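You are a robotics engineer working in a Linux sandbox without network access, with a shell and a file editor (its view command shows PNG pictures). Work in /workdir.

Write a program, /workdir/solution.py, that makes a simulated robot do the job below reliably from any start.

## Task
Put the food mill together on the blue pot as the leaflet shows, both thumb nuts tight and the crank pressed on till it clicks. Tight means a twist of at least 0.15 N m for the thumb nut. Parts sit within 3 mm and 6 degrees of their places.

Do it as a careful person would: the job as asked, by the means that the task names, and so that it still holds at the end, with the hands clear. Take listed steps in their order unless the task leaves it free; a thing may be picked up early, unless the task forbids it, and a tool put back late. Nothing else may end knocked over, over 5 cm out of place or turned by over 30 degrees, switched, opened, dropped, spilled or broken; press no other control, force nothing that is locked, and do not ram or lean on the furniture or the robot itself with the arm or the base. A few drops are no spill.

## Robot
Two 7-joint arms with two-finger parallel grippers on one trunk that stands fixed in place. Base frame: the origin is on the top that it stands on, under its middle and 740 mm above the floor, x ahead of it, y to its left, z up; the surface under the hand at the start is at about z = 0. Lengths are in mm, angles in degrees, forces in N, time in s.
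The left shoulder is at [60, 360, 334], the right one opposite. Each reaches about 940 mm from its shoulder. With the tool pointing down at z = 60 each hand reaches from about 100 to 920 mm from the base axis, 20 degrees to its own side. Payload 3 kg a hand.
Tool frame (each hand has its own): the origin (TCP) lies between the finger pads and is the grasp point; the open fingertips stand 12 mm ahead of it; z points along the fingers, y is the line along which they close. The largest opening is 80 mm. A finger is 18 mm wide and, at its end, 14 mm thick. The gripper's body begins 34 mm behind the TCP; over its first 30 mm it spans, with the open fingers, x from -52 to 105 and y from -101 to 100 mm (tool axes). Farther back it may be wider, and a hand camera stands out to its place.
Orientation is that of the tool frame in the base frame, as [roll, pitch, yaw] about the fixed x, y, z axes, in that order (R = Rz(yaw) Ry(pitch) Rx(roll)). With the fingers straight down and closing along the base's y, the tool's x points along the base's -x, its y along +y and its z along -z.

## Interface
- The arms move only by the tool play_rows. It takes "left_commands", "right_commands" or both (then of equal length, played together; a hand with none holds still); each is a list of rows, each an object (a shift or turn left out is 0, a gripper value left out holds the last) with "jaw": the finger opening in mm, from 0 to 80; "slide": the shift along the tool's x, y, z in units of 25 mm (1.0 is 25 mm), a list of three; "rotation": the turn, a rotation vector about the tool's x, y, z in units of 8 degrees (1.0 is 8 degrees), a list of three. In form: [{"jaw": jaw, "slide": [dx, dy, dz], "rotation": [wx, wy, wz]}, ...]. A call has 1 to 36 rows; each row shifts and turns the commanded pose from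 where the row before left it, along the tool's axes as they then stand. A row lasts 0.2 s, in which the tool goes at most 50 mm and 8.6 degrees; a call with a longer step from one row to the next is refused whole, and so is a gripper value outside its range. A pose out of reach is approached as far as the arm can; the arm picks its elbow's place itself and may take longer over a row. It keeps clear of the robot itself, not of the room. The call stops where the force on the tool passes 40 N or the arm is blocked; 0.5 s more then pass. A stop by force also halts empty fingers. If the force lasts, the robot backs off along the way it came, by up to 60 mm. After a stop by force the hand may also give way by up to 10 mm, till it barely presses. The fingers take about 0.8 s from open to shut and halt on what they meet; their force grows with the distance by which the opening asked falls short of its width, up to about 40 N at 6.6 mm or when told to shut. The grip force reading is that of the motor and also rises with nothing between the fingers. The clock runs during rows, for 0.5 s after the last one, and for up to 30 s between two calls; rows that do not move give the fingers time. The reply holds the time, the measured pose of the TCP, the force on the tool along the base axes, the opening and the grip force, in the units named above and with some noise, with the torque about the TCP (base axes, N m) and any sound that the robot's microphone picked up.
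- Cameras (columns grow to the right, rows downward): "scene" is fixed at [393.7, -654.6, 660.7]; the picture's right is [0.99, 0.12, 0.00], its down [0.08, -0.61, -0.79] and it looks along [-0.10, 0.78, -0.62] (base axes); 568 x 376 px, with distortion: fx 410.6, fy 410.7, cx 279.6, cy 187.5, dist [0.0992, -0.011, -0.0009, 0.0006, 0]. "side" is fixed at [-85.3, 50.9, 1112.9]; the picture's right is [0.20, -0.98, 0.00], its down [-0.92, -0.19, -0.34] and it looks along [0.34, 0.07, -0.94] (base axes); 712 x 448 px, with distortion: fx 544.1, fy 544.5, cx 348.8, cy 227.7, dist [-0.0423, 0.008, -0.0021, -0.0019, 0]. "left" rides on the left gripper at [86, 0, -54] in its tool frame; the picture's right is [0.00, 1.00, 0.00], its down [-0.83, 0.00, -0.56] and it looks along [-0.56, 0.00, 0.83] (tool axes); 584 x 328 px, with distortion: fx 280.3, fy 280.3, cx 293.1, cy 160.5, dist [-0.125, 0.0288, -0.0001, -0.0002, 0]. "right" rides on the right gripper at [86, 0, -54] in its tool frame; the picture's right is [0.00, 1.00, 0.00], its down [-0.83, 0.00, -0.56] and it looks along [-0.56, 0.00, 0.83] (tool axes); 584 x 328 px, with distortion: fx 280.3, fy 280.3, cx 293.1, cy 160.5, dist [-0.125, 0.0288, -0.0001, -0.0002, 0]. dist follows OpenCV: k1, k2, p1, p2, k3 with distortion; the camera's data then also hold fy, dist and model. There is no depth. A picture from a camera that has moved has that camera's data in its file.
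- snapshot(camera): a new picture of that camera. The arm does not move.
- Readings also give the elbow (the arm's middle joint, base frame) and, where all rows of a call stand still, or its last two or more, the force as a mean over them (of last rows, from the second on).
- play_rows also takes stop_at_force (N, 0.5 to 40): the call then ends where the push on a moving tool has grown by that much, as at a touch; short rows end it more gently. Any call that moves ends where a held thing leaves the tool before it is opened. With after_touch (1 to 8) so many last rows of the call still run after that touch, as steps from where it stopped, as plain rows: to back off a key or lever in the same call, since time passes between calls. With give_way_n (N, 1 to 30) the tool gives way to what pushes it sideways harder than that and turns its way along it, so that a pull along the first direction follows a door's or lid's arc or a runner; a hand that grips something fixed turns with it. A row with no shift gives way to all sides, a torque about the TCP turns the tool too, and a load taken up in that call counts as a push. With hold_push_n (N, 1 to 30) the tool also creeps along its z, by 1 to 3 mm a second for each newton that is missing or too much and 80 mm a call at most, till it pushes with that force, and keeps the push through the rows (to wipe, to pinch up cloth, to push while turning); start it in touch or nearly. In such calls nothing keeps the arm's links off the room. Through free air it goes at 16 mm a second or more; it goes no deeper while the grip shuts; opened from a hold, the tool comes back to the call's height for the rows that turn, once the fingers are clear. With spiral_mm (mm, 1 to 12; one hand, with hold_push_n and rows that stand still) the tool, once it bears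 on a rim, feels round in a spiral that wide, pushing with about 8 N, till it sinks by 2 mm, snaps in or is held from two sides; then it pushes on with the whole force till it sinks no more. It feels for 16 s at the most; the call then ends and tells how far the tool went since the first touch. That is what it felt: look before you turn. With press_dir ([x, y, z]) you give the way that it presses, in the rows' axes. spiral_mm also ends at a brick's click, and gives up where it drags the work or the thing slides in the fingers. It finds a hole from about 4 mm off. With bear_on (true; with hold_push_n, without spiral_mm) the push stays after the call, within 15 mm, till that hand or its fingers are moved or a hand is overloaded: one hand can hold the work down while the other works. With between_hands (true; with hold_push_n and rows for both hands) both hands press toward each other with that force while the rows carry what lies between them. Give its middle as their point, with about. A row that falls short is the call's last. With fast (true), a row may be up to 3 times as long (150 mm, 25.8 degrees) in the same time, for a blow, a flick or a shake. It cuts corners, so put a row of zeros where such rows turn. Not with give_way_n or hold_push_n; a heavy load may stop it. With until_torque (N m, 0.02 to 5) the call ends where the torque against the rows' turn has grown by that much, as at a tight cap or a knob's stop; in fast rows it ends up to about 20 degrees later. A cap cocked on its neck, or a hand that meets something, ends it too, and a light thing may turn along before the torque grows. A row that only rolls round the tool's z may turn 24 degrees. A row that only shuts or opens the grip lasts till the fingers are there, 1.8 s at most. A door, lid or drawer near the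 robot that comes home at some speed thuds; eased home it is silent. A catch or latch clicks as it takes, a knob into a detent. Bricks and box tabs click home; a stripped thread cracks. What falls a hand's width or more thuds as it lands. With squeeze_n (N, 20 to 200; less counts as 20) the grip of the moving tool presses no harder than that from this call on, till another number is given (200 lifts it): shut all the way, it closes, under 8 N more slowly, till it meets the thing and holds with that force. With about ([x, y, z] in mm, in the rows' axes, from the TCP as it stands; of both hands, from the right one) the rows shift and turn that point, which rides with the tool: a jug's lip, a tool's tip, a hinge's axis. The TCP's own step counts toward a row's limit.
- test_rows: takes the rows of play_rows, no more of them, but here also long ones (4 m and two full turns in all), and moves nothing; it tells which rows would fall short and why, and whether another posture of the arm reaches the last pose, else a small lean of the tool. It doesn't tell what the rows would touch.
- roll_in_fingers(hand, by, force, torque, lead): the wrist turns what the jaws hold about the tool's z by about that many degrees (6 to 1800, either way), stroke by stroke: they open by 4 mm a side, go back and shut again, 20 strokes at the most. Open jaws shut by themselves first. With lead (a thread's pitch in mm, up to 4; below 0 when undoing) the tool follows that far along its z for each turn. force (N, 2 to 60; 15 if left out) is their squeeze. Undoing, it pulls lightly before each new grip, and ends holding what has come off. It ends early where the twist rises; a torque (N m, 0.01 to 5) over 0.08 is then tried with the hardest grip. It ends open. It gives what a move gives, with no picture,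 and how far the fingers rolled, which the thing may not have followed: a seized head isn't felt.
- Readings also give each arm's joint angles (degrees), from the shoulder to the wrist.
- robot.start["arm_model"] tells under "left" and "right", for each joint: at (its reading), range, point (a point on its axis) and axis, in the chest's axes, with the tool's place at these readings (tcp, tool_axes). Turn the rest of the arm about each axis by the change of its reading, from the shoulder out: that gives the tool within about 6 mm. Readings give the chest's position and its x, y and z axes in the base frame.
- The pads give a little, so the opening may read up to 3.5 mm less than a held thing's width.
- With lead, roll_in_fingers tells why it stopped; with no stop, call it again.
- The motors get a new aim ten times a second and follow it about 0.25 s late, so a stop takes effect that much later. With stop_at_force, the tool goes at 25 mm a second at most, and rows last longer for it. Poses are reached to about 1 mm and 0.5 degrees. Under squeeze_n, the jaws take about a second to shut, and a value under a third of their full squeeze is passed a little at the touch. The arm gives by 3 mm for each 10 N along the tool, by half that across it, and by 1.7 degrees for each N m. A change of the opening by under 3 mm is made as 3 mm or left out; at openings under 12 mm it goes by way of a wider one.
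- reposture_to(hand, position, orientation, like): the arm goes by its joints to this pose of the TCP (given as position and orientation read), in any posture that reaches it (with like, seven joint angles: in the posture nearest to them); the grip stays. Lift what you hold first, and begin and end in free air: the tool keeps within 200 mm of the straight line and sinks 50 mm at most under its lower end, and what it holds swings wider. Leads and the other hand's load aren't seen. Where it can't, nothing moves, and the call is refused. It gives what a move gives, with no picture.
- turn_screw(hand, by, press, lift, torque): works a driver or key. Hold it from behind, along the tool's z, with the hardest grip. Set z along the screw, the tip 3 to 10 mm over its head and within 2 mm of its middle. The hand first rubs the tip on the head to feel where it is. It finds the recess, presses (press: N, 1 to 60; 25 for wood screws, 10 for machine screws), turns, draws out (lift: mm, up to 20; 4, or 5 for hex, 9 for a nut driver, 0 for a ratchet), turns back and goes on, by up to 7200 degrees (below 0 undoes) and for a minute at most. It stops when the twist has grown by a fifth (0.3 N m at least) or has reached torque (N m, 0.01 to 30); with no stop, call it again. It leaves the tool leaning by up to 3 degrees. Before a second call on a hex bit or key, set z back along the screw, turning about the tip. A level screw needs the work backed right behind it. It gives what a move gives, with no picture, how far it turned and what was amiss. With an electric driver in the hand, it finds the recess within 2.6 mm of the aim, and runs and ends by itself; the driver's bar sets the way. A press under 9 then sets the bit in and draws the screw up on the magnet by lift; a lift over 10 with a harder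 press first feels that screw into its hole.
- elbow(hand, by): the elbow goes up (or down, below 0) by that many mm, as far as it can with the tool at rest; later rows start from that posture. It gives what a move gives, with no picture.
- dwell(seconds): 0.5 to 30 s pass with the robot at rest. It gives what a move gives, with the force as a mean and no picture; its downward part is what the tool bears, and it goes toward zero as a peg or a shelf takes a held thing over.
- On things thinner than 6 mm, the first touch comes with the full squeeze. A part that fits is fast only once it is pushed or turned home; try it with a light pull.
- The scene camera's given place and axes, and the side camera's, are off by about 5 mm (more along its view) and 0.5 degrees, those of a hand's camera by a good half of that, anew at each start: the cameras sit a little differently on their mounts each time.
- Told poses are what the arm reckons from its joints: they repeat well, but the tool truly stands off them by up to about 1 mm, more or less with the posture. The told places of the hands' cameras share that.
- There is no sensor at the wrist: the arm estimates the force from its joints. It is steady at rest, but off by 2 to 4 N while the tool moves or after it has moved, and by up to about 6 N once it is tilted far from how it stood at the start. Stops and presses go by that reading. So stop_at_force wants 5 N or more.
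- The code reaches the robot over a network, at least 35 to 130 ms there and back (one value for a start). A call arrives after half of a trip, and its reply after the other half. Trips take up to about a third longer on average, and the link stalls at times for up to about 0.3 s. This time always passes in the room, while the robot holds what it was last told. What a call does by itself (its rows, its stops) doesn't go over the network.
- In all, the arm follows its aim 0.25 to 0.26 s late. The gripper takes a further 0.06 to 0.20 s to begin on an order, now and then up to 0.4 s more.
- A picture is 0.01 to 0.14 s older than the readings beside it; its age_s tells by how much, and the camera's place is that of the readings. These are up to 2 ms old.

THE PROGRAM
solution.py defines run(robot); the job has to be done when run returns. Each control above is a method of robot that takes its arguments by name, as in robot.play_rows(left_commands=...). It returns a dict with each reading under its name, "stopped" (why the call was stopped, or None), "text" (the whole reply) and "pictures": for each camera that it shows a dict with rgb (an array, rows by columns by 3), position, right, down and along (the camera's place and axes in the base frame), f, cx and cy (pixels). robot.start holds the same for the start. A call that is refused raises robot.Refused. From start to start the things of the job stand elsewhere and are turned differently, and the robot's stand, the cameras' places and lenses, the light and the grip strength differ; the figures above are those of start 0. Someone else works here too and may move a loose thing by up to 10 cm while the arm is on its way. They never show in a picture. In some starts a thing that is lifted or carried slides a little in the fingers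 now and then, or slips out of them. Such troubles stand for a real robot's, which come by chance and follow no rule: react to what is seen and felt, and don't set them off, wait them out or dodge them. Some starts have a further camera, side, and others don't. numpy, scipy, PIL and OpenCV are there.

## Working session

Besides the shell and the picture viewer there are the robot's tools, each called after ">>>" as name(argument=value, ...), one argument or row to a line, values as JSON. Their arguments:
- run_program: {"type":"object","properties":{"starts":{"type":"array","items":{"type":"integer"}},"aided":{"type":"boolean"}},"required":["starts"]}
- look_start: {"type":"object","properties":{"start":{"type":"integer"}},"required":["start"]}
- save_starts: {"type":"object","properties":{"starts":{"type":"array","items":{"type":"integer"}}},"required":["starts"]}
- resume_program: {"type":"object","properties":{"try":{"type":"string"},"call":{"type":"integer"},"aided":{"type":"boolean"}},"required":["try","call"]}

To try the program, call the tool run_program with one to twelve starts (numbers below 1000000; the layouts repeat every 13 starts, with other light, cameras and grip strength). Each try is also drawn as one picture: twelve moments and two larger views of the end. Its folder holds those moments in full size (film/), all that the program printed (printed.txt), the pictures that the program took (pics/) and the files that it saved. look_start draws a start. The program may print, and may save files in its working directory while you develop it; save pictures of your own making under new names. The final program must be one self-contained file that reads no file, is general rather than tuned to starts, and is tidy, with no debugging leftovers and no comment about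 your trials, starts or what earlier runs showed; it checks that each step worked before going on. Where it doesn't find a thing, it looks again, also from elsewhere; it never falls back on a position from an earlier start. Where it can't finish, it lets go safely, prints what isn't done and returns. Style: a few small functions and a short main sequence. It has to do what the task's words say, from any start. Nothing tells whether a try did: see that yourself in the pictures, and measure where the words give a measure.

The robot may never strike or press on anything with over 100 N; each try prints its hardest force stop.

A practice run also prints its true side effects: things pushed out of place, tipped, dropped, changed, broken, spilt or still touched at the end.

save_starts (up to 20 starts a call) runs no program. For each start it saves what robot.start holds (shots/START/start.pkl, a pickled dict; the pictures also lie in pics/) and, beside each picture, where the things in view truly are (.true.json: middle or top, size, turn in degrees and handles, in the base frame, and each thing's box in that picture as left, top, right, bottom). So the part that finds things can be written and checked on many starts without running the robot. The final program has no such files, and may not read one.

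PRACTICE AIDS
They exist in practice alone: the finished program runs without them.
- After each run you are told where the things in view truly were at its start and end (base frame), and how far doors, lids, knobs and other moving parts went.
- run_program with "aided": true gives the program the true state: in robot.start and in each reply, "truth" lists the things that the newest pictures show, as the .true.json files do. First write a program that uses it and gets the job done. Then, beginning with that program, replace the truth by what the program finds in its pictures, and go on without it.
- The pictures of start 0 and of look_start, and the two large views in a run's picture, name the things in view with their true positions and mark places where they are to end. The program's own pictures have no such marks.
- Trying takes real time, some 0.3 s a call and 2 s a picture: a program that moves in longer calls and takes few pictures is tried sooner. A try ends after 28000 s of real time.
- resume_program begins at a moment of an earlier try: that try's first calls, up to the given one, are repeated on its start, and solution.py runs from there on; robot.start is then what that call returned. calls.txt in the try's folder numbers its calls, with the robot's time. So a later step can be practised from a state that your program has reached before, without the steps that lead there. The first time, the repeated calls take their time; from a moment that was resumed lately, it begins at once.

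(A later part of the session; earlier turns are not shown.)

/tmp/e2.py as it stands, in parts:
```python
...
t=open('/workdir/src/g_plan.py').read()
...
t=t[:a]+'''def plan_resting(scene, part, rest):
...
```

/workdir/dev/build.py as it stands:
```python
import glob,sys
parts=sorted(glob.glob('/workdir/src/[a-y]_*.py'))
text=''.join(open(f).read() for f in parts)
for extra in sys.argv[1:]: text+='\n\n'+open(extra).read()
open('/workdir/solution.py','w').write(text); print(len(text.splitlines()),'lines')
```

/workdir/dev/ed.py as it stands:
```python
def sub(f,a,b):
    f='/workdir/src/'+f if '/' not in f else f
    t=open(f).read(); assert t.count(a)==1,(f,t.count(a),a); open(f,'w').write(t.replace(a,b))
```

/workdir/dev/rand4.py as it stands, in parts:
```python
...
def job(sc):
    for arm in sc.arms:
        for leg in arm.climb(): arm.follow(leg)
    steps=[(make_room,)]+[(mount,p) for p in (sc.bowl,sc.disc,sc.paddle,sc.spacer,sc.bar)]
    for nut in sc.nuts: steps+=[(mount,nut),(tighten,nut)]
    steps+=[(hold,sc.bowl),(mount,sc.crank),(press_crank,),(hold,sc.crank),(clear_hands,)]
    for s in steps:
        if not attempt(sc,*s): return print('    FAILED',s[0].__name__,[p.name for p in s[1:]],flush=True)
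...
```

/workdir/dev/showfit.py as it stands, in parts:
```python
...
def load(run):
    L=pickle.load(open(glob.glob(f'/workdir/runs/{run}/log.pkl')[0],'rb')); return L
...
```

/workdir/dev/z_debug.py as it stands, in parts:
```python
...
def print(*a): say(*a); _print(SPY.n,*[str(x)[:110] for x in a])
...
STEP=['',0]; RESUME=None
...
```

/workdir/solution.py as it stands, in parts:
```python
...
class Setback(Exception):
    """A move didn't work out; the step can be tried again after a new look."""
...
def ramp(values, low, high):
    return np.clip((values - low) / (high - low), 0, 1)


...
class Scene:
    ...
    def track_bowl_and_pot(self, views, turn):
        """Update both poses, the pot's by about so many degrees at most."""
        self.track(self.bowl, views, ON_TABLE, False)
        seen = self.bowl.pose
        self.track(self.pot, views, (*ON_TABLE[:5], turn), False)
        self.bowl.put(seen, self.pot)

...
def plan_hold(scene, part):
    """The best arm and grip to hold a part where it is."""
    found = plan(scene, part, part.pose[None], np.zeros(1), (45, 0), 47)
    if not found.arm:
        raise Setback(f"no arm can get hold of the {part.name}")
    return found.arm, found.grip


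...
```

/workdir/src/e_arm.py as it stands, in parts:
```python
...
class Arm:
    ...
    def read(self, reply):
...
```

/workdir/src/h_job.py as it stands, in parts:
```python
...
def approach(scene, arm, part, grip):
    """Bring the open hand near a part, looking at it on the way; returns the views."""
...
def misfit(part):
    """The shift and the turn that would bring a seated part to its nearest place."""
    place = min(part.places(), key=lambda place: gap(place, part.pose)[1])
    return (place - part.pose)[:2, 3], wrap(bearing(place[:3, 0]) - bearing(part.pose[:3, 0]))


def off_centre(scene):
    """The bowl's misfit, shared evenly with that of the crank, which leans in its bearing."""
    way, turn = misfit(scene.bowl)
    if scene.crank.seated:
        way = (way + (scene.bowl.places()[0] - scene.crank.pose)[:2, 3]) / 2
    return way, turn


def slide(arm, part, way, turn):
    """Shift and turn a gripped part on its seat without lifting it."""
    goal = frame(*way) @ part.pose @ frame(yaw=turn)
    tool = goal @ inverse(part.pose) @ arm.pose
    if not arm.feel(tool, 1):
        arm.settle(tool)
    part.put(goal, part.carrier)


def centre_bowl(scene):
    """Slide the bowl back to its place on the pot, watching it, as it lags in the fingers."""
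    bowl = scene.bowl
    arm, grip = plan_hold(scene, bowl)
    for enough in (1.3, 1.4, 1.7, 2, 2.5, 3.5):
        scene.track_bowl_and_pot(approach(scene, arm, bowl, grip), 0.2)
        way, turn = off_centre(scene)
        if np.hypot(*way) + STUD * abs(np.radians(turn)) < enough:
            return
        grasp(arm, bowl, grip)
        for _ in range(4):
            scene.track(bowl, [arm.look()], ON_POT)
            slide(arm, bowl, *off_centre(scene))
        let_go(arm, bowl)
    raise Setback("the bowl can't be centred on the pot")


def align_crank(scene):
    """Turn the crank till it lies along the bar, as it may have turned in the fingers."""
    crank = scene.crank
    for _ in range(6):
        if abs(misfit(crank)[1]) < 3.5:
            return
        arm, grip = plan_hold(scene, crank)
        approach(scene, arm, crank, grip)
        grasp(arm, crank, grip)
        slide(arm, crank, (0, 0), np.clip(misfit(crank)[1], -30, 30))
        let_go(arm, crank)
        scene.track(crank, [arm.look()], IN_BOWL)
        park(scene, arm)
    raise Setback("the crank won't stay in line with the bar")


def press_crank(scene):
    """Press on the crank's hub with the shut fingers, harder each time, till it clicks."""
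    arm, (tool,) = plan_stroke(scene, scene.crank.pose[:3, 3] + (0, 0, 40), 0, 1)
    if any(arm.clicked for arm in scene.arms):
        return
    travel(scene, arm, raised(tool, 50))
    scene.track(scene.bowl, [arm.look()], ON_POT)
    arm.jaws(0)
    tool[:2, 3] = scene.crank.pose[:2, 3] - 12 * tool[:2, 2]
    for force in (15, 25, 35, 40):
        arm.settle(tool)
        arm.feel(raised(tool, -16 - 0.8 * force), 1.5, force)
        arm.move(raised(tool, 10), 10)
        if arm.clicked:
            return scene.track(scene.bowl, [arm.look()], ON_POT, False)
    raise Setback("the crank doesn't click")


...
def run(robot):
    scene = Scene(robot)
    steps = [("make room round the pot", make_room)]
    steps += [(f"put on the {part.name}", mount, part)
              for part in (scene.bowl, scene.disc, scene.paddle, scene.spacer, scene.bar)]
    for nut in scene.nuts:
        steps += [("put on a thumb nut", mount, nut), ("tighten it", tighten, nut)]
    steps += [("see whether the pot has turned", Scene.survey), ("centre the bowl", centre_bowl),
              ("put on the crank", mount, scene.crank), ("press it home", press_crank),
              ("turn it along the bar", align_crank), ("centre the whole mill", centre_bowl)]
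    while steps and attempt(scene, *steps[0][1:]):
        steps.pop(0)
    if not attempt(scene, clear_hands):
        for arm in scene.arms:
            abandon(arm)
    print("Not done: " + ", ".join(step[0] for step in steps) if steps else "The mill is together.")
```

>>> run_program(
  starts=[500,501,502,503,504,505,506,507,508,509,510,511],
  aided=true,
)

```text
start 500: the program ran to its end; ended at 1721 s after 862 calls; force stops 0; side effects: none; picture: runs/054_start500/film.png
truly, at the start (base frame, mm): enamel pot middle [524.0, 20.0, 45.0], turned 20.0 degrees; mill bowl middle [572.0, -281.0, 48.0], turned -7.0 degrees; sieve disc middle [512.0, 228.0, 10.0], turned 85.0 degrees; mill paddle middle [356.0, 488.0, 52.0], turned -155.0 degrees; spacer sleeve middle [634.0, 248.0, 8.0], turned -121.0 degrees; cross bar middle [311.0, 284.0, 18.0], turned 80.0 degrees; thumb nut middle [348.0, 112.0, 8.0], turned 37.0 degrees; thumb nut middle [707.0, 308.0, 8.0], turned -177.0 degrees; mill crank middle [543.0, 414.0, 10.0], turned 90.0 degrees; bar rest middle [311.0, 284.0, 7.0], turned 80.0 degrees
truly, at the end (base frame, mm): enamel pot middle [524.0, 20.0, 45.0], turned 19.0 degrees; mill bowl middle [524.0, 20.0, 108.0], turned 20.0 degrees; sieve disc middle [524.0, 19.0, 73.0], turned 78.0 degrees; mill paddle middle [524.0, 22.0, 120.0], turned 140.0 degrees; spacer sleeve middle [523.0, 18.0, 126.0], turned -135.0 degrees; cross bar middle [524.0, 19.0, 139.0], turned 19.0 degrees; thumb nut middle [432.0, -13.0, 151.0], turned 9.0 degrees; thumb nut middle [616.0, 52.0, 151.0], turned 155.0 degrees; mill crank middle [494.0, 8.0, 179.0], turned -160.0 degrees
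148 Setback: the spacer isn't where it was
862 The mill is together.
862 END real 2993 cpu 267

start 501: the program ran to its end; ended at 1838 s after 938 calls; force stops 0; side effects: none; picture: runs/054_start501/film.png
truly, at the start (base frame, mm): enamel pot middle [204.0, 196.0, 45.0], turned -83.0 degrees; mill bowl middle [290.0, 510.0, 48.0], turned -109.0 degrees; sieve disc middle [419.0, 220.0, 10.0], turned -162.0 degrees; mill paddle middle [293.0, -153.0, 52.0], turned -22.0 degrees; spacer sleeve middle [309.0, -312.0, 8.0], turned 102.0 degrees; cross bar middle [483.0, -76.0, 18.0], turned -89.0 degrees; thumb nut middle [396.0, -186.0, 8.0], turned 154.0 degrees; thumb nut middle [154.0, -173.0, 8.0], turned 94.0 degrees; mill crank middle [122.0, -19.0, 10.0], turned 135.0 degrees; leaflet middle [681.0, 139.0, 133.0], turned -100.0 degrees; bar rest middle [483.0, -76.0, 7.0], turned -89.0 degrees
truly, at the end (base frame, mm): enamel pot middle [204.0, 196.0, 45.0], turned -83.0 degrees; mill bowl middle [204.0, 198.0, 108.0], turned -82.0 degrees; sieve disc middle [203.0, 199.0, 73.0], turned -154.0 degrees; mill paddle middle [204.0, 195.0, 120.0], turned -21.0 degrees; spacer sleeve middle [203.0, 198.0, 126.0], turned 142.0 degrees; cross bar middle [203.0, 199.0, 139.0], turned -82.0 degrees; thumb nut middle [217.0, 101.0, 151.0], turned 171.0 degrees; thumb nut middle [191.0, 295.0, 151.0], turned 25.0 degrees; mill crank middle [208.0, 167.0, 179.0], turned -81.0 degrees
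938 The mill is together.
938 END real 3068 cpu 278

start 502: the program ran to its end; ended at 2252 s after 1205 calls; force stops 0; side effects: none; picture: runs/054_start502/film.png
truly, at the start (base frame, mm): enamel pot middle [357.0, -197.0, 45.0], turned -1.0 degrees; mill bowl middle [360.0, 116.0, 48.0], turned -8.0 degrees; sieve disc middle [195.0, -295.0, 10.0], turned -97.0 degrees; mill paddle middle [156.0, -654.0, 52.0], turned -57.0 degrees; spacer sleeve middle [242.0, -417.0, 8.0], turned -50.0 degrees; cross bar middle [409.0, -466.0, 18.0], turned -107.0 degrees; thumb nut middle [471.0, -191.0, 8.0], turned 91.0 degrees; thumb nut middle [526.0, -533.0, 8.0], turned 15.0 degrees; mill crank middle [307.0, -611.0, 10.0], turned 164.0 degrees; leaflet middle [671.0, -208.0, 133.0], turned -103.0 degrees; bar rest middle [409.0, -466.0, 7.0], turned -107.0 degrees
truly, at the end (base frame, mm): enamel pot middle [357.0, -197.0, 45.0], turned -1.0 degrees; mill bowl middle [357.0, -198.0, 108.0], turned -1.0 degrees; sieve disc middle [357.0, -200.0, 73.0], turned -44.0 degrees; mill paddle middle [360.0, -199.0, 120.0], turned 60.0 degrees; spacer sleeve middle [357.0, -200.0, 126.0], turned 9.0 degrees; cross bar middle [357.0, -199.0, 139.0], turned 179.0 degrees; thumb nut middle [259.0, -196.0, 151.0], turned 49.0 degrees; thumb nut middle [455.0, -201.0, 151.0], turned 21.0 degrees; mill crank middle [326.0, -199.0, 179.0], turned 179.0 degrees; scrap tray middle [375.0, 930.0, 13.0], turned -90.0 degrees
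136 Setback: the sieve disc slipped out of the fingers
274 Setback: the cross bar slipped out of the fingers
1205 The mill is together.
1205 END real 3526 cpu 353

start 503: the program ran to its end; ended at 1969 s after 1044 calls; force stops 0; side effects: none; picture: runs/054_start503/film.png
truly, at the start (base frame, mm): enamel pot middle [505.0, -18.0, 45.0], turned 3.0 degrees; mill bowl middle [441.0, -409.0, 48.0], turned -144.0 degrees; sieve disc middle [717.0, 91.0, 10.0], turned -154.0 degrees; mill paddle middle [504.0, 375.0, 52.0], turned -88.0 degrees; spacer sleeve middle [391.0, 147.0, 8.0], turned 61.0 degrees; cross bar middle [321.0, 171.0, 18.0], turned 90.0 degrees; thumb nut middle [386.0, 26.0, 8.0], turned -9.0 degrees; thumb nut middle [646.0, 197.0, 8.0], turned 25.0 degrees; mill crank middle [394.0, 389.0, 10.0], turned -138.0 degrees; bar rest middle [321.0, 171.0, 7.0], turned 90.0 degrees
truly, at the end (base frame, mm): enamel pot middle [505.0, -18.0, 45.0], turned 3.0 degrees; mill bowl middle [505.0, -19.0, 108.0], turned -177.0 degrees; sieve disc middle [506.0, -19.0, 73.0], turned 180.0 degrees; mill paddle middle [502.0, -20.0, 120.0], turned -116.0 degrees; spacer sleeve middle [505.0, -19.0, 126.0], turned 35.0 degrees; cross bar middle [505.0, -19.0, 139.0], turned 3.0 degrees; thumb nut middle [603.0, -14.0, 151.0], turned -23.0 degrees; thumb nut middle [407.0, -24.0, 151.0], turned -20.0 degrees; mill crank middle [474.0, -21.0, 179.0], turned -177.0 degrees
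111 Setback: the sieve disc isn't where it was
1044 The mill is together.
1044 END real 3403 cpu 319

start 504: the program ran to its end; ended at 2025 s after 1054 calls; force stops 0; side effects: none; picture: runs/054_start504/film.png
truly, at the start (base frame, mm): enamel pot middle [318.0, -279.0, 45.0], turned 2.0 degrees; mill bowl middle [390.0, 38.0, 48.0], turned -167.0 degrees; sieve disc middle [200.0, -615.0, 10.0], turned 151.0 degrees; mill paddle middle [391.0, -683.0, 52.0], turned 165.0 degrees; spacer sleeve middle [521.0, -163.0, 8.0], turned -48.0 degrees; cross bar middle [472.0, -461.0, 18.0], turned -92.0 degrees; thumb nut middle [438.0, -213.0, 8.0], turned -123.0 degrees; thumb nut middle [551.0, -552.0, 8.0], turned 123.0 degrees; mill crank middle [290.0, -487.0, 10.0], turned 174.0 degrees; bar rest middle [472.0, -461.0, 7.0], turned -92.0 degrees; leaflet middle [686.0, -140.0, 133.0], turned -82.0 degrees
truly, at the end (base frame, mm): enamel pot middle [318.0, -279.0, 45.0], turned 2.0 degrees; mill bowl middle [316.0, -279.0, 108.0], turned -178.0 degrees; sieve disc middle [316.0, -279.0, 73.0], turned -143.0 degrees; mill paddle middle [314.0, -280.0, 120.0], turned -116.0 degrees; spacer sleeve middle [316.0, -279.0, 126.0], turned -76.0 degrees; cross bar middle [316.0, -279.0, 139.0], turned 3.0 degrees; thumb nut middle [414.0, -275.0, 151.0], turned -136.0 degrees; thumb nut middle [218.0, -283.0, 151.0], turned 165.0 degrees; mill crank middle [348.0, -278.0, 179.0], turned 2.0 degrees
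112 Setback: the sieve disc isn't where it was
1054 The mill is together.
1054 END real 3283 cpu 309

start 505: the program ran to its end; ended at 1877 s after 920 calls; force stops 0; side effects: none; picture: runs/054_start505/film.png
truly, at the start (base frame, mm): enamel pot middle [281.0, 172.0, 45.0], turned -76.0 degrees; mill bowl middle [378.0, 428.0, 48.0], turned -88.0 degrees; sieve disc middle [209.0, -50.0, 10.0], turned -118.0 degrees; mill paddle middle [422.0, -263.0, 52.0], turned 38.0 degrees; spacer sleeve middle [474.0, 132.0, 8.0], turned 167.0 degrees; cross bar middle [425.0, -65.0, 18.0], turned -115.0 degrees; thumb nut middle [520.0, 270.0, 8.0], turned 142.0 degrees; thumb nut middle [117.0, -212.0, 8.0], turned 2.0 degrees; mill crank middle [253.0, -252.0, 10.0], turned 175.0 degrees; bar rest middle [425.0, -65.0, 7.0], turned -115.0 degrees; leaflet middle [692.0, 180.0, 133.0], turned -81.0 degrees
truly, at the end (base frame, mm): enamel pot middle [282.0, 173.0, 45.0], turned -76.0 degrees; mill bowl middle [281.0, 172.0, 108.0], turned -75.0 degrees; sieve disc middle [280.0, 172.0, 73.0], turned -104.0 degrees; mill paddle middle [282.0, 174.0, 120.0], turned 105.0 degrees; spacer sleeve middle [281.0, 170.0, 126.0], turned -176.0 degrees; cross bar middle [281.0, 171.0, 139.0], turned -76.0 degrees; thumb nut middle [256.0, 267.0, 151.0], turned 134.0 degrees; thumb nut middle [306.0, 77.0, 151.0], turned -40.0 degrees; mill crank middle [288.0, 140.0, 179.0], turned -76.0 degrees
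811 Setback: the crank isn't where it was
920 The mill is together.
920 END real 3211 cpu 305

start 506: the program ran to its end; ended at 2125 s after 1051 calls; force stops 0; side effects: none; picture: runs/054_start506/film.png
truly, at the start (base frame, mm): enamel pot middle [266.0, 187.0, 45.0], turned -90.0 degrees; mill bowl middle [299.0, 504.0, 48.0], turned -123.0 degrees; sieve disc middle [280.0, -52.0, 10.0], turned -122.0 degrees; mill paddle middle [417.0, -273.0, 52.0], turned -128.0 degrees; spacer sleeve middle [338.0, 302.0, 8.0], turned 9.0 degrees; cross bar middle [532.0, -84.0, 18.0], turned -86.0 degrees; thumb nut middle [475.0, 186.0, 8.0], turned -137.0 degrees; thumb nut middle [353.0, 58.0, 8.0], turned 176.0 degrees; mill crank middle [131.0, -91.0, 10.0], turned -82.0 degrees; bar rest middle [532.0, -84.0, 7.0], turned -86.0 degrees; leaflet middle [636.0, 275.0, 133.0], turned -93.0 degrees
truly, at the end (base frame, mm): enamel pot middle [266.0, 187.0, 45.0], turned -90.0 degrees; mill bowl middle [266.0, 186.0, 108.0], turned 90.0 degrees; sieve disc middle [266.0, 186.0, 73.0], turned -120.0 degrees; mill paddle middle [264.0, 185.0, 120.0], turned -89.0 degrees; spacer sleeve middle [266.0, 187.0, 126.0], turned -15.0 degrees; cross bar middle [267.0, 186.0, 139.0], turned -90.0 degrees; thumb nut middle [266.0, 88.0, 151.0], turned -128.0 degrees; thumb nut middle [265.0, 284.0, 151.0], turned 159.0 degrees; mill crank middle [266.0, 218.0, 179.0], turned 90.0 degrees
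122 Setback: the paddle isn't where it was
180 Setback: the paddle slipped out of the fingers
239 Setback: the paddle slipped out of the fingers
940 Setback: the crank slipped out of the fingers
1051 The mill is together.
1051 END real 3519 cpu 492

start 507: the program ran to its end; ended at 1947 s after 1043 calls; force stops 0; side effects: none; picture: runs/054_start507/film.png
truly, at the start (base frame, mm): enamel pot middle [183.0, 148.0, 45.0], turned -98.0 degrees; mill bowl middle [364.0, 452.0, 48.0], turned 78.0 degrees; sieve disc middle [72.0, -135.0, 10.0], turned 88.0 degrees; mill paddle middle [326.0, -172.0, 52.0], turned -10.0 degrees; spacer sleeve middle [350.0, 93.0, 8.0], turned -25.0 degrees; cross bar middle [507.0, 53.0, 18.0], turned -80.0 degrees; thumb nut middle [356.0, 22.0, 8.0], turned 136.0 degrees; thumb nut middle [432.0, -220.0, 8.0], turned -8.0 degrees; mill crank middle [165.0, -17.0, 10.0], turned 36.0 degrees; leaflet middle [671.0, 127.0, 133.0], turned -89.0 degrees; bar rest middle [507.0, 53.0, 7.0], turned -80.0 degrees
truly, at the end (base frame, mm): enamel pot middle [183.0, 148.0, 45.0], turned -98.0 degrees; mill bowl middle [184.0, 146.0, 108.0], turned 83.0 degrees; sieve disc middle [183.0, 147.0, 73.0], turned -161.0 degrees; mill paddle middle [184.0, 145.0, 120.0], turned -37.0 degrees; spacer sleeve middle [183.0, 148.0, 126.0], turned -3.0 degrees; cross bar middle [184.0, 147.0, 139.0], turned -98.0 degrees; thumb nut middle [197.0, 243.0, 151.0], turned 134.0 degrees; thumb nut middle [172.0, 49.0, 151.0], turned 29.0 degrees; mill crank middle [187.0, 179.0, 179.0], turned 85.0 degrees
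1043 The mill is together.
1043 END real 3283 cpu 296

start 508: the program ran to its end; ended at 1907 s after 964 calls; force stops 0; side effects: none; picture: runs/054_start508/film.png
truly, at the start (base frame, mm): enamel pot middle [405.0, 168.0, 45.0], turned -77.0 degrees; mill bowl middle [305.0, 513.0, 48.0], turned 21.0 degrees; sieve disc middle [158.0, -7.0, 10.0], turned -74.0 degrees; mill paddle middle [244.0, -284.0, 52.0], turned 62.0 degrees; spacer sleeve middle [299.0, -46.0, 8.0], turned -23.0 degrees; cross bar middle [416.0, -89.0, 18.0], turned -79.0 degrees; thumb nut middle [202.0, 157.0, 8.0], turned -1.0 degrees; thumb nut middle [494.0, -4.0, 8.0], turned 20.0 degrees; mill crank middle [304.0, -183.0, 10.0], turned 0.0 degrees; leaflet middle [689.0, 239.0, 133.0], turned -83.0 degrees; bar rest middle [416.0, -89.0, 7.0], turned -79.0 degrees
truly, at the end (base frame, mm): enamel pot middle [405.0, 168.0, 45.0], turned -77.0 degrees; mill bowl middle [405.0, 168.0, 108.0], turned -77.0 degrees; sieve disc middle [405.0, 168.0, 73.0], turned -88.0 degrees; mill paddle middle [407.0, 170.0, 120.0], turned 105.0 degrees; spacer sleeve middle [406.0, 167.0, 126.0], turned -10.0 degrees; cross bar middle [405.0, 168.0, 139.0], turned -77.0 degrees; thumb nut middle [384.0, 264.0, 151.0], turned -33.0 degrees; thumb nut middle [427.0, 72.0, 151.0], turned -21.0 degrees; mill crank middle [414.0, 137.0, 179.0], turned -75.0 degrees
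788 Setback: the crank slipped out of the fingers
964 The mill is together.
964 END real 3286 cpu 289

start 509: the program ran to its end; ended at 1846 s after 952 calls; force stops 0; side effects: none; picture: runs/054_start509/film.png
truly, at the start (base frame, mm): enamel pot middle [468.0, 1.0, 45.0], turned 175.0 degrees; mill bowl middle [576.0, -336.0, 48.0], turned -65.0 degrees; sieve disc middle [625.0, 223.0, 10.0], turned -5.0 degrees; mill paddle middle [398.0, 463.0, 52.0], turned -5.0 degrees; spacer sleeve middle [691.0, 326.0, 8.0], turned -99.0 degrees; cross bar middle [340.0, 283.0, 18.0], turned 97.0 degrees; thumb nut middle [337.0, 48.0, 8.0], turned 116.0 degrees; thumb nut middle [518.0, 210.0, 8.0], turned -62.0 degrees; mill crank middle [609.0, 41.0, 10.0], turned -101.0 degrees; bar rest middle [340.0, 283.0, 7.0], turned 97.0 degrees
truly, at the end (base frame, mm): enamel pot middle [468.0, 1.0, 45.0], turned 175.0 degrees; mill bowl middle [469.0, 1.0, 108.0], turned -5.0 degrees; sieve disc middle [468.0, 1.0, 73.0], turned -42.0 degrees; mill paddle middle [467.0, -2.0, 120.0], turned -63.0 degrees; spacer sleeve middle [467.0, 1.0, 126.0], turned -138.0 degrees; cross bar middle [469.0, 1.0, 139.0], turned -5.0 degrees; thumb nut middle [371.0, 9.0, 151.0], turned 95.0 degrees; thumb nut middle [567.0, -6.0, 151.0], turned -116.0 degrees; mill crank middle [437.0, 3.0, 179.0], turned 176.0 degrees
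165 Setback: the spacer isn't where it was
952 The mill is together.
952 END real 3043 cpu 301

start 510: the program ran to its end; ended at 1947 s after 1031 calls; force stops 0; side effects: none; picture: runs/054_start510/film.png
truly, at the start (base frame, mm): enamel pot middle [622.0, 82.0, 45.0], turned 172.0 degrees; mill bowl middle [925.0, 89.0, 48.0], turned -67.0 degrees; sieve disc middle [433.0, 236.0, 10.0], turned -97.0 degrees; mill paddle middle [84.0, 168.0, 52.0], turned -9.0 degrees; spacer sleeve middle [357.0, -109.0, 8.0], turned 20.0 degrees; cross bar middle [328.0, 29.0, 18.0], turned 179.0 degrees; thumb nut middle [224.0, 243.0, 8.0], turned 128.0 degrees; thumb nut middle [348.0, 124.0, 8.0], turned -102.0 degrees; mill crank middle [325.0, 349.0, 10.0], turned -72.0 degrees; leaflet middle [674.0, -263.0, 133.0], turned 176.0 degrees; bar rest middle [328.0, 29.0, 7.0], turned 179.0 degrees
truly, at the end (base frame, mm): enamel pot middle [622.0, 82.0, 45.0], turned 172.0 degrees; mill bowl middle [621.0, 82.0, 108.0], turned -8.0 degrees; sieve disc middle [621.0, 81.0, 73.0], turned -109.0 degrees; mill paddle middle [623.0, 78.0, 120.0], turned -7.0 degrees; spacer sleeve middle [621.0, 81.0, 126.0], turned 43.0 degrees; cross bar middle [622.0, 82.0, 139.0], turned 172.0 degrees; thumb nut middle [524.0, 95.0, 151.0], turned 75.0 degrees; thumb nut middle [718.0, 68.0, 151.0], turned -160.0 degrees; mill crank middle [591.0, 85.0, 179.0], turned 172.0 degrees
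860 Setback: the crank slipped out of the fingers
1031 The mill is together.
1031 END real 3177 cpu 296

start 511: the program ran to its end; ended at 1850 s after 963 calls; force stops 0; side effects: none; picture: runs/054_start511/film.png
truly, at the start (base frame, mm): enamel pot middle [543.0, 151.0, 45.0], turned 105.0 degrees; mill bowl middle [871.0, 103.0, 48.0], turned -164.0 degrees; sieve disc middle [283.0, 296.0, 10.0], turned 154.0 degrees; mill paddle middle [133.0, -82.0, 52.0], turned -157.0 degrees; spacer sleeve middle [631.0, -86.0, 8.0], turned -19.0 degrees; cross bar middle [333.0, -45.0, 18.0], turned -176.0 degrees; thumb nut middle [101.0, 80.0, 8.0], turned 54.0 degrees; thumb nut middle [305.0, 127.0, 8.0], turned 76.0 degrees; mill crank middle [525.0, -41.0, 10.0], turned 113.0 degrees; leaflet middle [664.0, -269.0, 133.0], turned -169.0 degrees; bar rest middle [333.0, -45.0, 7.0], turned -176.0 degrees
truly, at the end (base frame, mm): enamel pot middle [543.0, 151.0, 45.0], turned 105.0 degrees; mill bowl middle [543.0, 151.0, 108.0], turned 106.0 degrees; sieve disc middle [544.0, 151.0, 73.0], turned 144.0 degrees; mill paddle middle [543.0, 149.0, 120.0], turned -72.0 degrees; spacer sleeve middle [544.0, 151.0, 126.0], turned -1.0 degrees; cross bar middle [543.0, 152.0, 139.0], turned -74.0 degrees; thumb nut middle [516.0, 245.0, 151.0], turned 6.0 degrees; thumb nut middle [570.0, 57.0, 151.0], turned 54.0 degrees; mill crank middle [553.0, 122.0, 179.0], turned -73.0 degrees
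802 Setback: the crank slipped out of the fingers
963 The mill is together.
963 END real 3120 cpu 267
```

```bash
cd /workdir; diff v/p_old.txt v/p_new.txt; grep -c layout v/p_new.txt; grep -i "fail\|setback\|short" v/p_new.txt; cat > dev/t73.py <<'EOF'
import glob,re,sys,pickle,numpy as np
np.set_printoptions(precision=1,suppress=True,linewidth=220)
yaw=lambda p:np.degrees(np.arctan2(p[1,0],p[0,0])); w=lambda a:(a+90)%180-90
u=lambda a:np.array([np.cos(np.radians(a)),np.sin(np.radians(a))])
for f in sorted(glob.glob(f'runs/{sys.argv[1]}_*/log.txt')):
    txt=open(f).read(); L=pickle.load(open(f[:-3]+'pkl','rb')); F=L['fits']
    for blk in re.split(r'\] STEP ',txt)[1:]:
        if not re.match(r'\d+ centre_bowl',blk): continue
        s=''; P=None
        ns=[int(n) for n in re.findall(r'fit#(\d+) ',blk)]
        for n in ns:
            x=F[n]
            if x['shape']=='POT':
                P=x['pose']; b=F[n-1]['pose']; d=b[:2,3]-(P@[0,0,60,1])[:2]; s+=f' [{d[0]:+.1f} {d[1]:+.1f} {w(yaw(b)-yaw(P)):+.1f}]'
            elif x['spread'][0]==2 and P is not None:
                b=x['pose']; d=b[:2,3]-(P@[0,0,60,1])[:2]; s+=f' ({d[0]:+.1f} {d[1]:+.1f} {w(yaw(b)-yaw(P)):+.1f})'
        T={t['name']:t for k in F[ns[-1]]['views'] for t in L['pics'][k]['truth']}
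        B,Pt=T['mill bowl'],T['enamel pot']
        print(f[14:-8],blk[:2],s,'| true',np.subtract(B['centre'],Pt['centre'])[:2],w(B['yaw']-Pt['yaw']),'pot err',(P@[0,0,45,1])[:2]-Pt['centre'][:2],'bowl err',b[:2,3]-B['centre'][:2])
EOF
python dev/t73.py 054
```

```text
115,117c115,117
<     crank shift 19.8 left (r502 z19 s-188 l-31) -> (r476 z32 s-142 l60)
<     crank seat 1.3 left (r520 z18 s-47 l0) -> (r575 z179 s-124 l0)
<     bowl seat 0.8 left (r609 z125 s-152 l0) -> (r609 z125 s-152 l0)
---
>     crank shift 20.1 left (r502 z19 s-188 l-31) -> (r467 z32 s-99 l60)
>     crank seat 1.3 left (r526 z18 s-9 l0) -> (r575 z179 s56 l0)
>     bowl seat 0.8 left (r551 z125 s13 l0) -> (r551 z125 s13 l0)
13
500 12  [-1.1 +1.4 -6.7] (-1.3 +1.7 -7.4) (-0.7 -0.4 -0.4) (+0.7 +0.7 +0.1) (-0.2 +0.0 -0.0) [+0.3 -0.0 -0.1] | true [0. 0.] 1.0 pot err [ 0.  -0.6] bowl err [ 0.3 -0.6]
500 16  [+0.3 +0.1 -0.1] | true [0. 0.] 1.0 pot err [ 0.2 -0.7] bowl err [ 0.3 -0.6]
501 12  [+2.9 -0.4 -6.2] (+2.5 +0.1 -6.5) (-0.0 -0.1 +0.3) (+0.3 -0.2 +0.3) (+0.3 -0.4 +0.8) [+0.5 -0.0 -0.5] | true [-1.  1.] 0.0 pot err [-0.8  0.3] bowl err [ 0.7 -0.8]
501 16  [-0.8 +0.1 -0.6] (-1.2 +0.2 -1.5) (+0.6 +1.0 -0.5) (+0.0 +0.7 +0.5) (-0.0 +0.5 -0.7) [+0.2 +1.0 +0.2] | true [0. 2.] 1.0 pot err [-0.7 -0. ] bowl err [-0.5 -1.1]
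502 12  [-0.5 +3.1 -5.0] (-0.6 +3.3 -4.9) (-0.0 +1.0 -0.0) (-0.3 -0.4 +0.2) (+0.4 +0.0 +0.2) [-0.6 -1.1 -0.8] (-0.7 +0.9 -0.9) (-0.3 -0.1 -0.5) (-0.1 -0.9 +0.3) (-0.3 +0.4 -0.2) [-0.6 -0.9 -0.6] (-0.2 -0.2 -0.5) (-0.3 +0.6 -0.3) (-0.2 +0.4 -0.4) (-0.2 -0.2 +0.2) [-0.1 -1.3 -0.7] (-0.7 -0.3 -0.7) (-0.4 +0.8 -0.4) (-0.2 -0.5 +0.1) (+0.3 -0.3 +0.3) [+0.3 -0.9 -0.8] | true [ 0. -2.] 0.0 pot err [ 0.1 -1.6] bowl err [ 0.4 -0.5]
502 16  [+0.0 -0.5 -0.7] (+1.0 +0.6 -0.3) (-0.5 +1.0 -0.1) (-0.3 +0.8 -0.3) (-0.1 +1.1 -0.0) [-0.8 -0.0 -0.8] (-1.0 +1.0 -0.8) (-0.4 +1.6 -0.4) (+0.3 +0.3 -0.0) (+0.2 +0.7 +0.2) [-0.3 -0.8 -0.6] (+0.1 +0.3 -0.4) (+0.1 +1.1 -0.1) (+0.1 +1.1 -0.1) (-0.0 +1.1 -0.1) [-0.6 -0.6 -0.9] (-0.2 +1.0 -0.5) (-0.5 +1.4 -0.4) (-0.5 +1.1 +0.1) (+0.4 +0.7 +0.1) [-0.4 -0.4 -0.7] | true [ 0. -1.] 0.0 pot err [ 0.3 -1.7] bowl err [-0.1 -1.1]
503 12  [-0.2 -2.2 -5.1] (+0.7 -2.8 -5.6) (+0.5 -0.0 -0.2) (+0.5 -0.1 -0.1) (+0.1 +0.2 -0.1) [-1.0 +0.9 -0.3] (-0.6 -0.1 -0.9) (-0.2 -1.0 -0.4) (+0.2 +0.3 +0.1) (-0.4 -0.3 -0.0) [+0.3 +1.2 +0.3] (+0.1 +0.6 +0.3) (+0.2 -0.0 -0.5) (+0.4 -0.5 -0.1) (+0.3 -0.3 -0.4) [-0.1 +1.0 +0.2] | true [0. 1.] -1.0 pot err [-0.5 -0.3] bowl err [-0.6 -0.3]
503 16  [+0.0 +1.6 -0.4] (+0.8 +1.9 -0.7) (-0.1 +0.5 -0.3) (+0.7 -0.8 +0.2) (+0.7 +0.5 +0.3) [-0.9 -1.3 -0.5] (-0.7 -0.5 -1.0) (+0.2 +0.1 -0.4) (+0.0 +0.4 -0.2) (+0.2 +0.5 +0.1) [+0.1 -0.8 +0.2] | true [ 0. -1.] 0.0 pot err [-0.3 -0.9] bowl err [-0.3 -0.6]
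504 12  [-0.8 -1.5 -5.4] (+0.0 -0.3 -5.1) (-0.5 +0.9 -0.7) (+0.2 -0.3 +0.3) (+0.4 +0.3 -0.0) [-0.9 -0.4 -0.9] (-1.6 +0.2 -1.0) (+0.5 +0.4 -0.3) (+1.1 -0.5 +0.0) (+0.3 +0.2 +0.5) [-0.8 -0.6 -1.1] (-0.6 +0.9 -0.8) (-1.0 +0.6 -0.6) (+0.6 -0.3 +0.3) (+0.4 +0.1 +0.1) [-2.0 -0.9 -1.3] (-1.6 -0.4 -0.9) (-0.2 +0.7 -0.0) (+0.4 +0.6 +0.0) (+0.1 +0.0 +0.2) [-0.7 -1.2 -0.4] | true [ 0. -2.] 1.0 pot err [ 1.  -1.2] bowl err [ 0.3 -0.4]
504 16  [-0.4 -1.7 +0.2] (+0.2 -1.8 +0.9) (-1.4 -0.0 +0.3) (-1.1 -0.2 +0.2) (-1.0 -0.0 -0.2) [-2.1 -0.2 +0.1] | true [-2.  0.] 0.0 pot err [-0.  -0.9] bowl err [ 0.2 -1.1]
505 12  [+3.0 +0.4 -5.8] (+2.0 +0.4 -6.4) (-0.4 +0.7 -0.3) (+0.1 -0.1 +0.4) (-0.3 -0.2 +0.1) [+1.0 +0.3 +0.3] (+0.4 +0.4 -0.5) (+0.3 +0.3 -0.1) (-0.0 +0.5 -0.0) (-0.2 -0.7 +0.4) [+1.0 +0.3 +0.6] (-0.3 -0.1 +0.8) (-0.3 +0.4 -0.8) (+0.6 +1.0 -0.6) (+0.3 -0.3 -0.1) [+0.1 -0.4 +0.1] | true [-1. -1.] 1.0 pot err [-0.7 -0.1] bowl err [0.4 0.4]
505 16  [+0.5 -0.0 +0.0] | true [-1. -1.] 1.0 pot err [-1.  -0.4] bowl err [0.5 0.6]
506 12  [-2.2 +0.2 -5.7] (-1.3 +0.4 -6.3) (+0.0 +0.5 -0.7) (-0.1 -0.3 +0.1) (-0.7 -0.1 +0.3) [-0.3 -0.9 +0.1] | true [ 0. -1.] 0.0 pot err [0.7 0.3] bowl err [0.3 0.5]
506 16  [+0.5 -0.7 -0.5] | true [ 0. -1.] 0.0 pot err [-0.4 -0.3] bowl err [0.2 0. ]
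507 12  [+2.8 -1.1 -6.0] (+1.9 -1.0 -6.3) (+0.1 -1.3 +0.5) (-0.2 -0.1 +0.3) (+0.5 +0.3 -0.1) [-0.6 +0.1 +0.9] (+0.1 -0.7 +1.6) (+0.6 -1.0 +0.5) (+0.1 +0.4 -1.0) (+1.1 -0.5 +0.3) [-0.2 +0.6 +0.6] (+0.5 +1.1 +0.2) (+0.0 -0.2 +0.3) (+0.0 -0.3 +0.2) (-0.1 -0.3 +0.1) [+0.9 -0.2 +0.8] (+1.4 -0.8 +0.7) (-0.2 -0.5 +0.5) (+0.4 -0.0 +0.3) (+0.2 +1.1 -0.5) [+0.5 -0.0 +1.0] | true [0. 0.] 1.0 pot err [-0.2 -0.1] bowl err [ 0.3 -0.2]
507 16  [-0.2 -0.1 +0.7] (-0.4 +0.0 +0.5) (+0.9 -0.4 -0.5) (+0.6 -1.5 -0.1) (+0.4 -1.3 +0.1) [+1.2 -1.8 +0.2] | true [ 1. -2.] 1.0 pot err [0.2 0.4] bowl err [0.4 0.6]
508 12  [-2.1 -0.1 -6.1] (-1.1 -0.2 -6.2) (+0.0 +1.2 -4.6) (+0.2 +0.3 -0.8) (+0.2 -0.9 +0.6) [-0.5 -0.3 -0.6] (-0.1 -0.4 -0.2) (-0.2 -0.0 -0.2) (-0.2 +0.2 -0.2) (+0.2 +0.0 -0.2) [-0.2 +0.1 -0.7] | true [-1.  0.] -1.0 pot err [-1.2 -0.7] bowl err [-0.3 -0.6]
508 16  [-0.6 +0.0 -0.5] (-1.4 -0.2 -0.3) (+0.2 +0.1 +0.1) (-0.0 +0.6 -0.2) (-0.0 +0.5 +0.3) [+0.5 -0.2 +0.2] | true [0. 0.] 0.0 pot err [-0.1 -1.3] bowl err [ 0.4 -1.4]
509 12  [-0.8 +1.2 -6.5] (-0.1 +2.4 -7.3) (-1.3 -0.8 -0.7) (+0.5 -0.2 +0.3) (-0.2 -0.4 +0.0) [+0.1 +1.0 +0.5] (-0.4 +1.2 -0.2) (-0.7 +0.4 -0.7) (-1.0 -0.3 -0.5) (+1.6 +1.3 +1.0) [-0.6 -1.1 +0.1] | true [-1. -1.] 0.0 pot err [-0.7 -0.9] bowl err [-0.3 -1. ]
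509 16  [-0.6 -1.0 -0.3] (-2.3 -1.4 -1.7) (+0.2 +0.9 -0.4) (+1.7 +0.3 +0.4) (+1.0 +0.6 +0.2) [+0.9 -0.3 -0.3] | true [1. 0.] 0.0 pot err [-0.9 -0.9] bowl err [-1.  -1.1]
510 12  [+0.9 +2.3 -7.0] (+1.1 +2.7 -7.5) (-0.1 +0.0 +0.2) (+0.3 +0.1 +0.2) (-0.4 -0.8 +0.1) [-1.2 -1.2 -1.0] (-1.6 +0.7 -1.3) (-1.0 +1.3 -0.9) (+0.5 -0.5 +0.7) (-0.3 -0.2 -0.0) [-0.1 -0.9 -0.9] (-0.8 +1.3 -1.0) (-0.3 -0.2 -0.3) (+0.4 -0.3 +0.2) (-0.5 -1.1 -0.1) [-0.7 -0.4 -0.3] | true [-1. -1.] 0.0 pot err [-0.9 -0.3] bowl err [-0.7  0.3]
510 16  [-0.5 -0.8 -0.1] (-0.3 +0.6 -0.8) (+0.6 +1.2 -0.4) (+1.3 +0.1 +1.3) (+1.0 +0.0 +0.1) [+0.1 -0.4 -0.8] (+0.3 +0.6 -0.6) (+0.2 +1.4 -1.2) (+0.6 +0.3 +0.4) (+0.7 +1.0 -0.3) [-0.2 -0.7 -0.2] | true [-1.  0.] 0.0 pot err [-0.7 -0.2] bowl err [-0.  -0.9]
511 12  [-2.4 -0.2 -4.7] (-3.3 -0.4 -4.4) (-0.4 +0.4 -0.1) (-0.1 -0.3 +0.9) (+1.3 +1.1 +0.5) [-0.3 -0.8 -0.1] | true [ 0. -1.] 0.0 pot err [ 0.9 -1. ] bowl err [ 0.5 -0.8]
511 16  [+0.4 -1.2 -0.8] (+1.4 -1.3 -0.3) (-0.9 +0.9 +0.3) (-1.5 +0.8 -0.5) (-0.8 -0.0 +0.5) [+0.3 -0.0 +0.1] | true [0. 0.] 1.0 pot err [ 0.4 -0.5] bowl err [ 0.7 -0.5]
```

```bash
cd /workdir && cp src/h_job.py dev/h_job_054.py && python - <<'EOF'
old=open('src_bak10/h_job.py').read(); t=open('src/h_job.py').read()
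part=old[old.index('def slide('):old.index('def press_crank(')]
a=part.index('def centre_bowl('); b=part.index('def align_crank(')
part=part[:a]+'''def centre_bowl(scene):
    """Slide the bowl back to its place on the pot if the work has walked it off."""
    arm, grip = plan_hold(scene, scene.bowl)
    for enough in (1, 1.1, 1.3, 1.6, 2, 2.5):
        scene.track_bowl_and_pot(approach(scene, arm, scene.bowl, grip), 0.2)
        way, turn = misfit(scene.bowl)
        if max(np.hypot(*way), abs(turn)) < enough:
            return
        slide(arm, scene.bowl, grip, way, turn)
    raise Setback("the bowl can't be centred on the pot")


'''+part[b:]
t=t[:t.index('def off_centre(')]+part+t[t.index('def press_crank('):]
t=t.replace('("centre the whole mill", centre_bowl)','''("check the bowl's place", centre_bowl)''')
open('src/h_job.py','w').write(t)
EOF
python dev/build.py; diff solution_053.py solution.py; export OMP_NUM_THREADS=1 OPENBLAS_NUM_THREADS=1; sed -i 's/(press_crank,),(hold,sc.crank),(clear_hands,)/(press_crank,),(hold,sc.crank),(hold,sc.bowl),(clear_hands,)/' dev/rand4.py; time python dev/rand4.py 251 252
```

```text
1532 lines
211a212
> STUD = 98  # from the middle of the bowl
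220c221
<               *around(2, box(87, 110.3, -11.5, 11.5, 71, 75), rod(2.9, 75, 95, x=98)),
---
>               *around(2, box(87, 110.3, -11.5, 11.5, 71, 75), rod(2.9, 75, 95, x=STUD)),
233c234
<              *around(2, rod(3.9, 8, 8.05, x=98))], symmetry=2)
---
>              *around(2, rod(3.9, 8, 8.05, x=STUD))], symmetry=2)
562c563,564
<         self.load, self.held, self.clicked, self.tried = None, None, False, []
---
>         self.load, self.held, self.clicked = None, None, False
>         self.tried, self.barred = [], []
837c839
<                       Seat(bowl, None, (x, 0, 89), 12, 6, 0)) for x in (98, -98)]
---
>                       Seat(bowl, None, (x, 0, 89), 12, 6, 0)) for x in (STUD, -STUD)]
985,986d986
<     for tools in arm.sweep(starts, stages[0], 8):
<         joints = arm.solve(joints, tools)
987a988,992
>     for tools in arm.sweep(starts, stages[0], 8):
>         before, joints = joints, arm.solve(joints, tools)
>         costs += 10 * len(stages) * ramp(abs(joints - before).max(1), 25, 45)
>     for barred in arm.barred:
>         costs[np.less(gap(barred, stages[0]), [[25], [20]]).all(0)] = np.inf
1199a1205
>         arm.barred.append(goal)
1449c1455
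< def centre_bowl(scene, allowed):
---
> def centre_bowl(scene):
1451,1456d1456
<     def within(limit):
<         way, turn = misfit(scene.bowl)
<         return np.hypot(*way) < limit and abs(turn) < limit
< 
<     if within(allowed):
<         return
1460c1460,1461
<         if within(enough):
---
>         way, turn = misfit(scene.bowl)
>         if max(np.hypot(*way), abs(turn)) < enough:
1462c1463
<         slide(arm, scene.bowl, grip, *misfit(scene.bowl))
---
>         slide(arm, scene.bowl, grip, way, turn)
1501c1502
<         arm.tried.clear()
---
>         arm.tried, arm.barred = [], []
1523c1524
<     steps += [("see whether the pot has turned", Scene.survey), ("centre the bowl", centre_bowl, 0),
---
>     steps += [("see whether the pot has turned", Scene.survey), ("centre the bowl", centre_bowl),
1525c1526
<               ("turn it along the bar", align_crank), ("check the bowl's place", centre_bowl, 2)]
---
>               ("turn it along the bar", align_crank), ("check the bowl's place", centre_bowl)]
layout 251 4 pot [ 543. -128.] -26 bowl [ 858. -100.]
done
real	2m2.914s
user	2m2.616s
sys	0m0.208s
```

```bash
cd /workdir && python - <<'EOF'
exec(open('dev/ed.py').read())
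sub('e_arm.py','''        self.tried, self.barred = [], []
''','''        self.tried, self.barred = [], []  # this step's goals, and those with no way to them
''')
sub('g_plan.py','''        costs += 10 * len(stages) * ramp(abs(joints - before).max(1), 25, 45)
''','''        wrist_flip = ramp(abs(joints - before).max(1), 25, 45)
        costs += 10 * len(stages) * wrist_flip
''')
EOF
python dev/build.py && awk 'length>100' solution.py | wc -l && python -m pyflakes solution.py 2>/dev/null; cp solution.py solution_055.py
export OMP_NUM_THREADS=1 OPENBLAS_NUM_THREADS=1; nohup setsid nice python dev/rand4.py 300 335 > v/r5a.txt 2>&1 &
cd /workdir; export OMP_NUM_THREADS=1 OPENBLAS_NUM_THREADS=1; nohup setsid nice python dev/rand4.py 335 370 > v/r5b.txt 2>&1 &
sleep 1
```

```text
1533 lines
0
```

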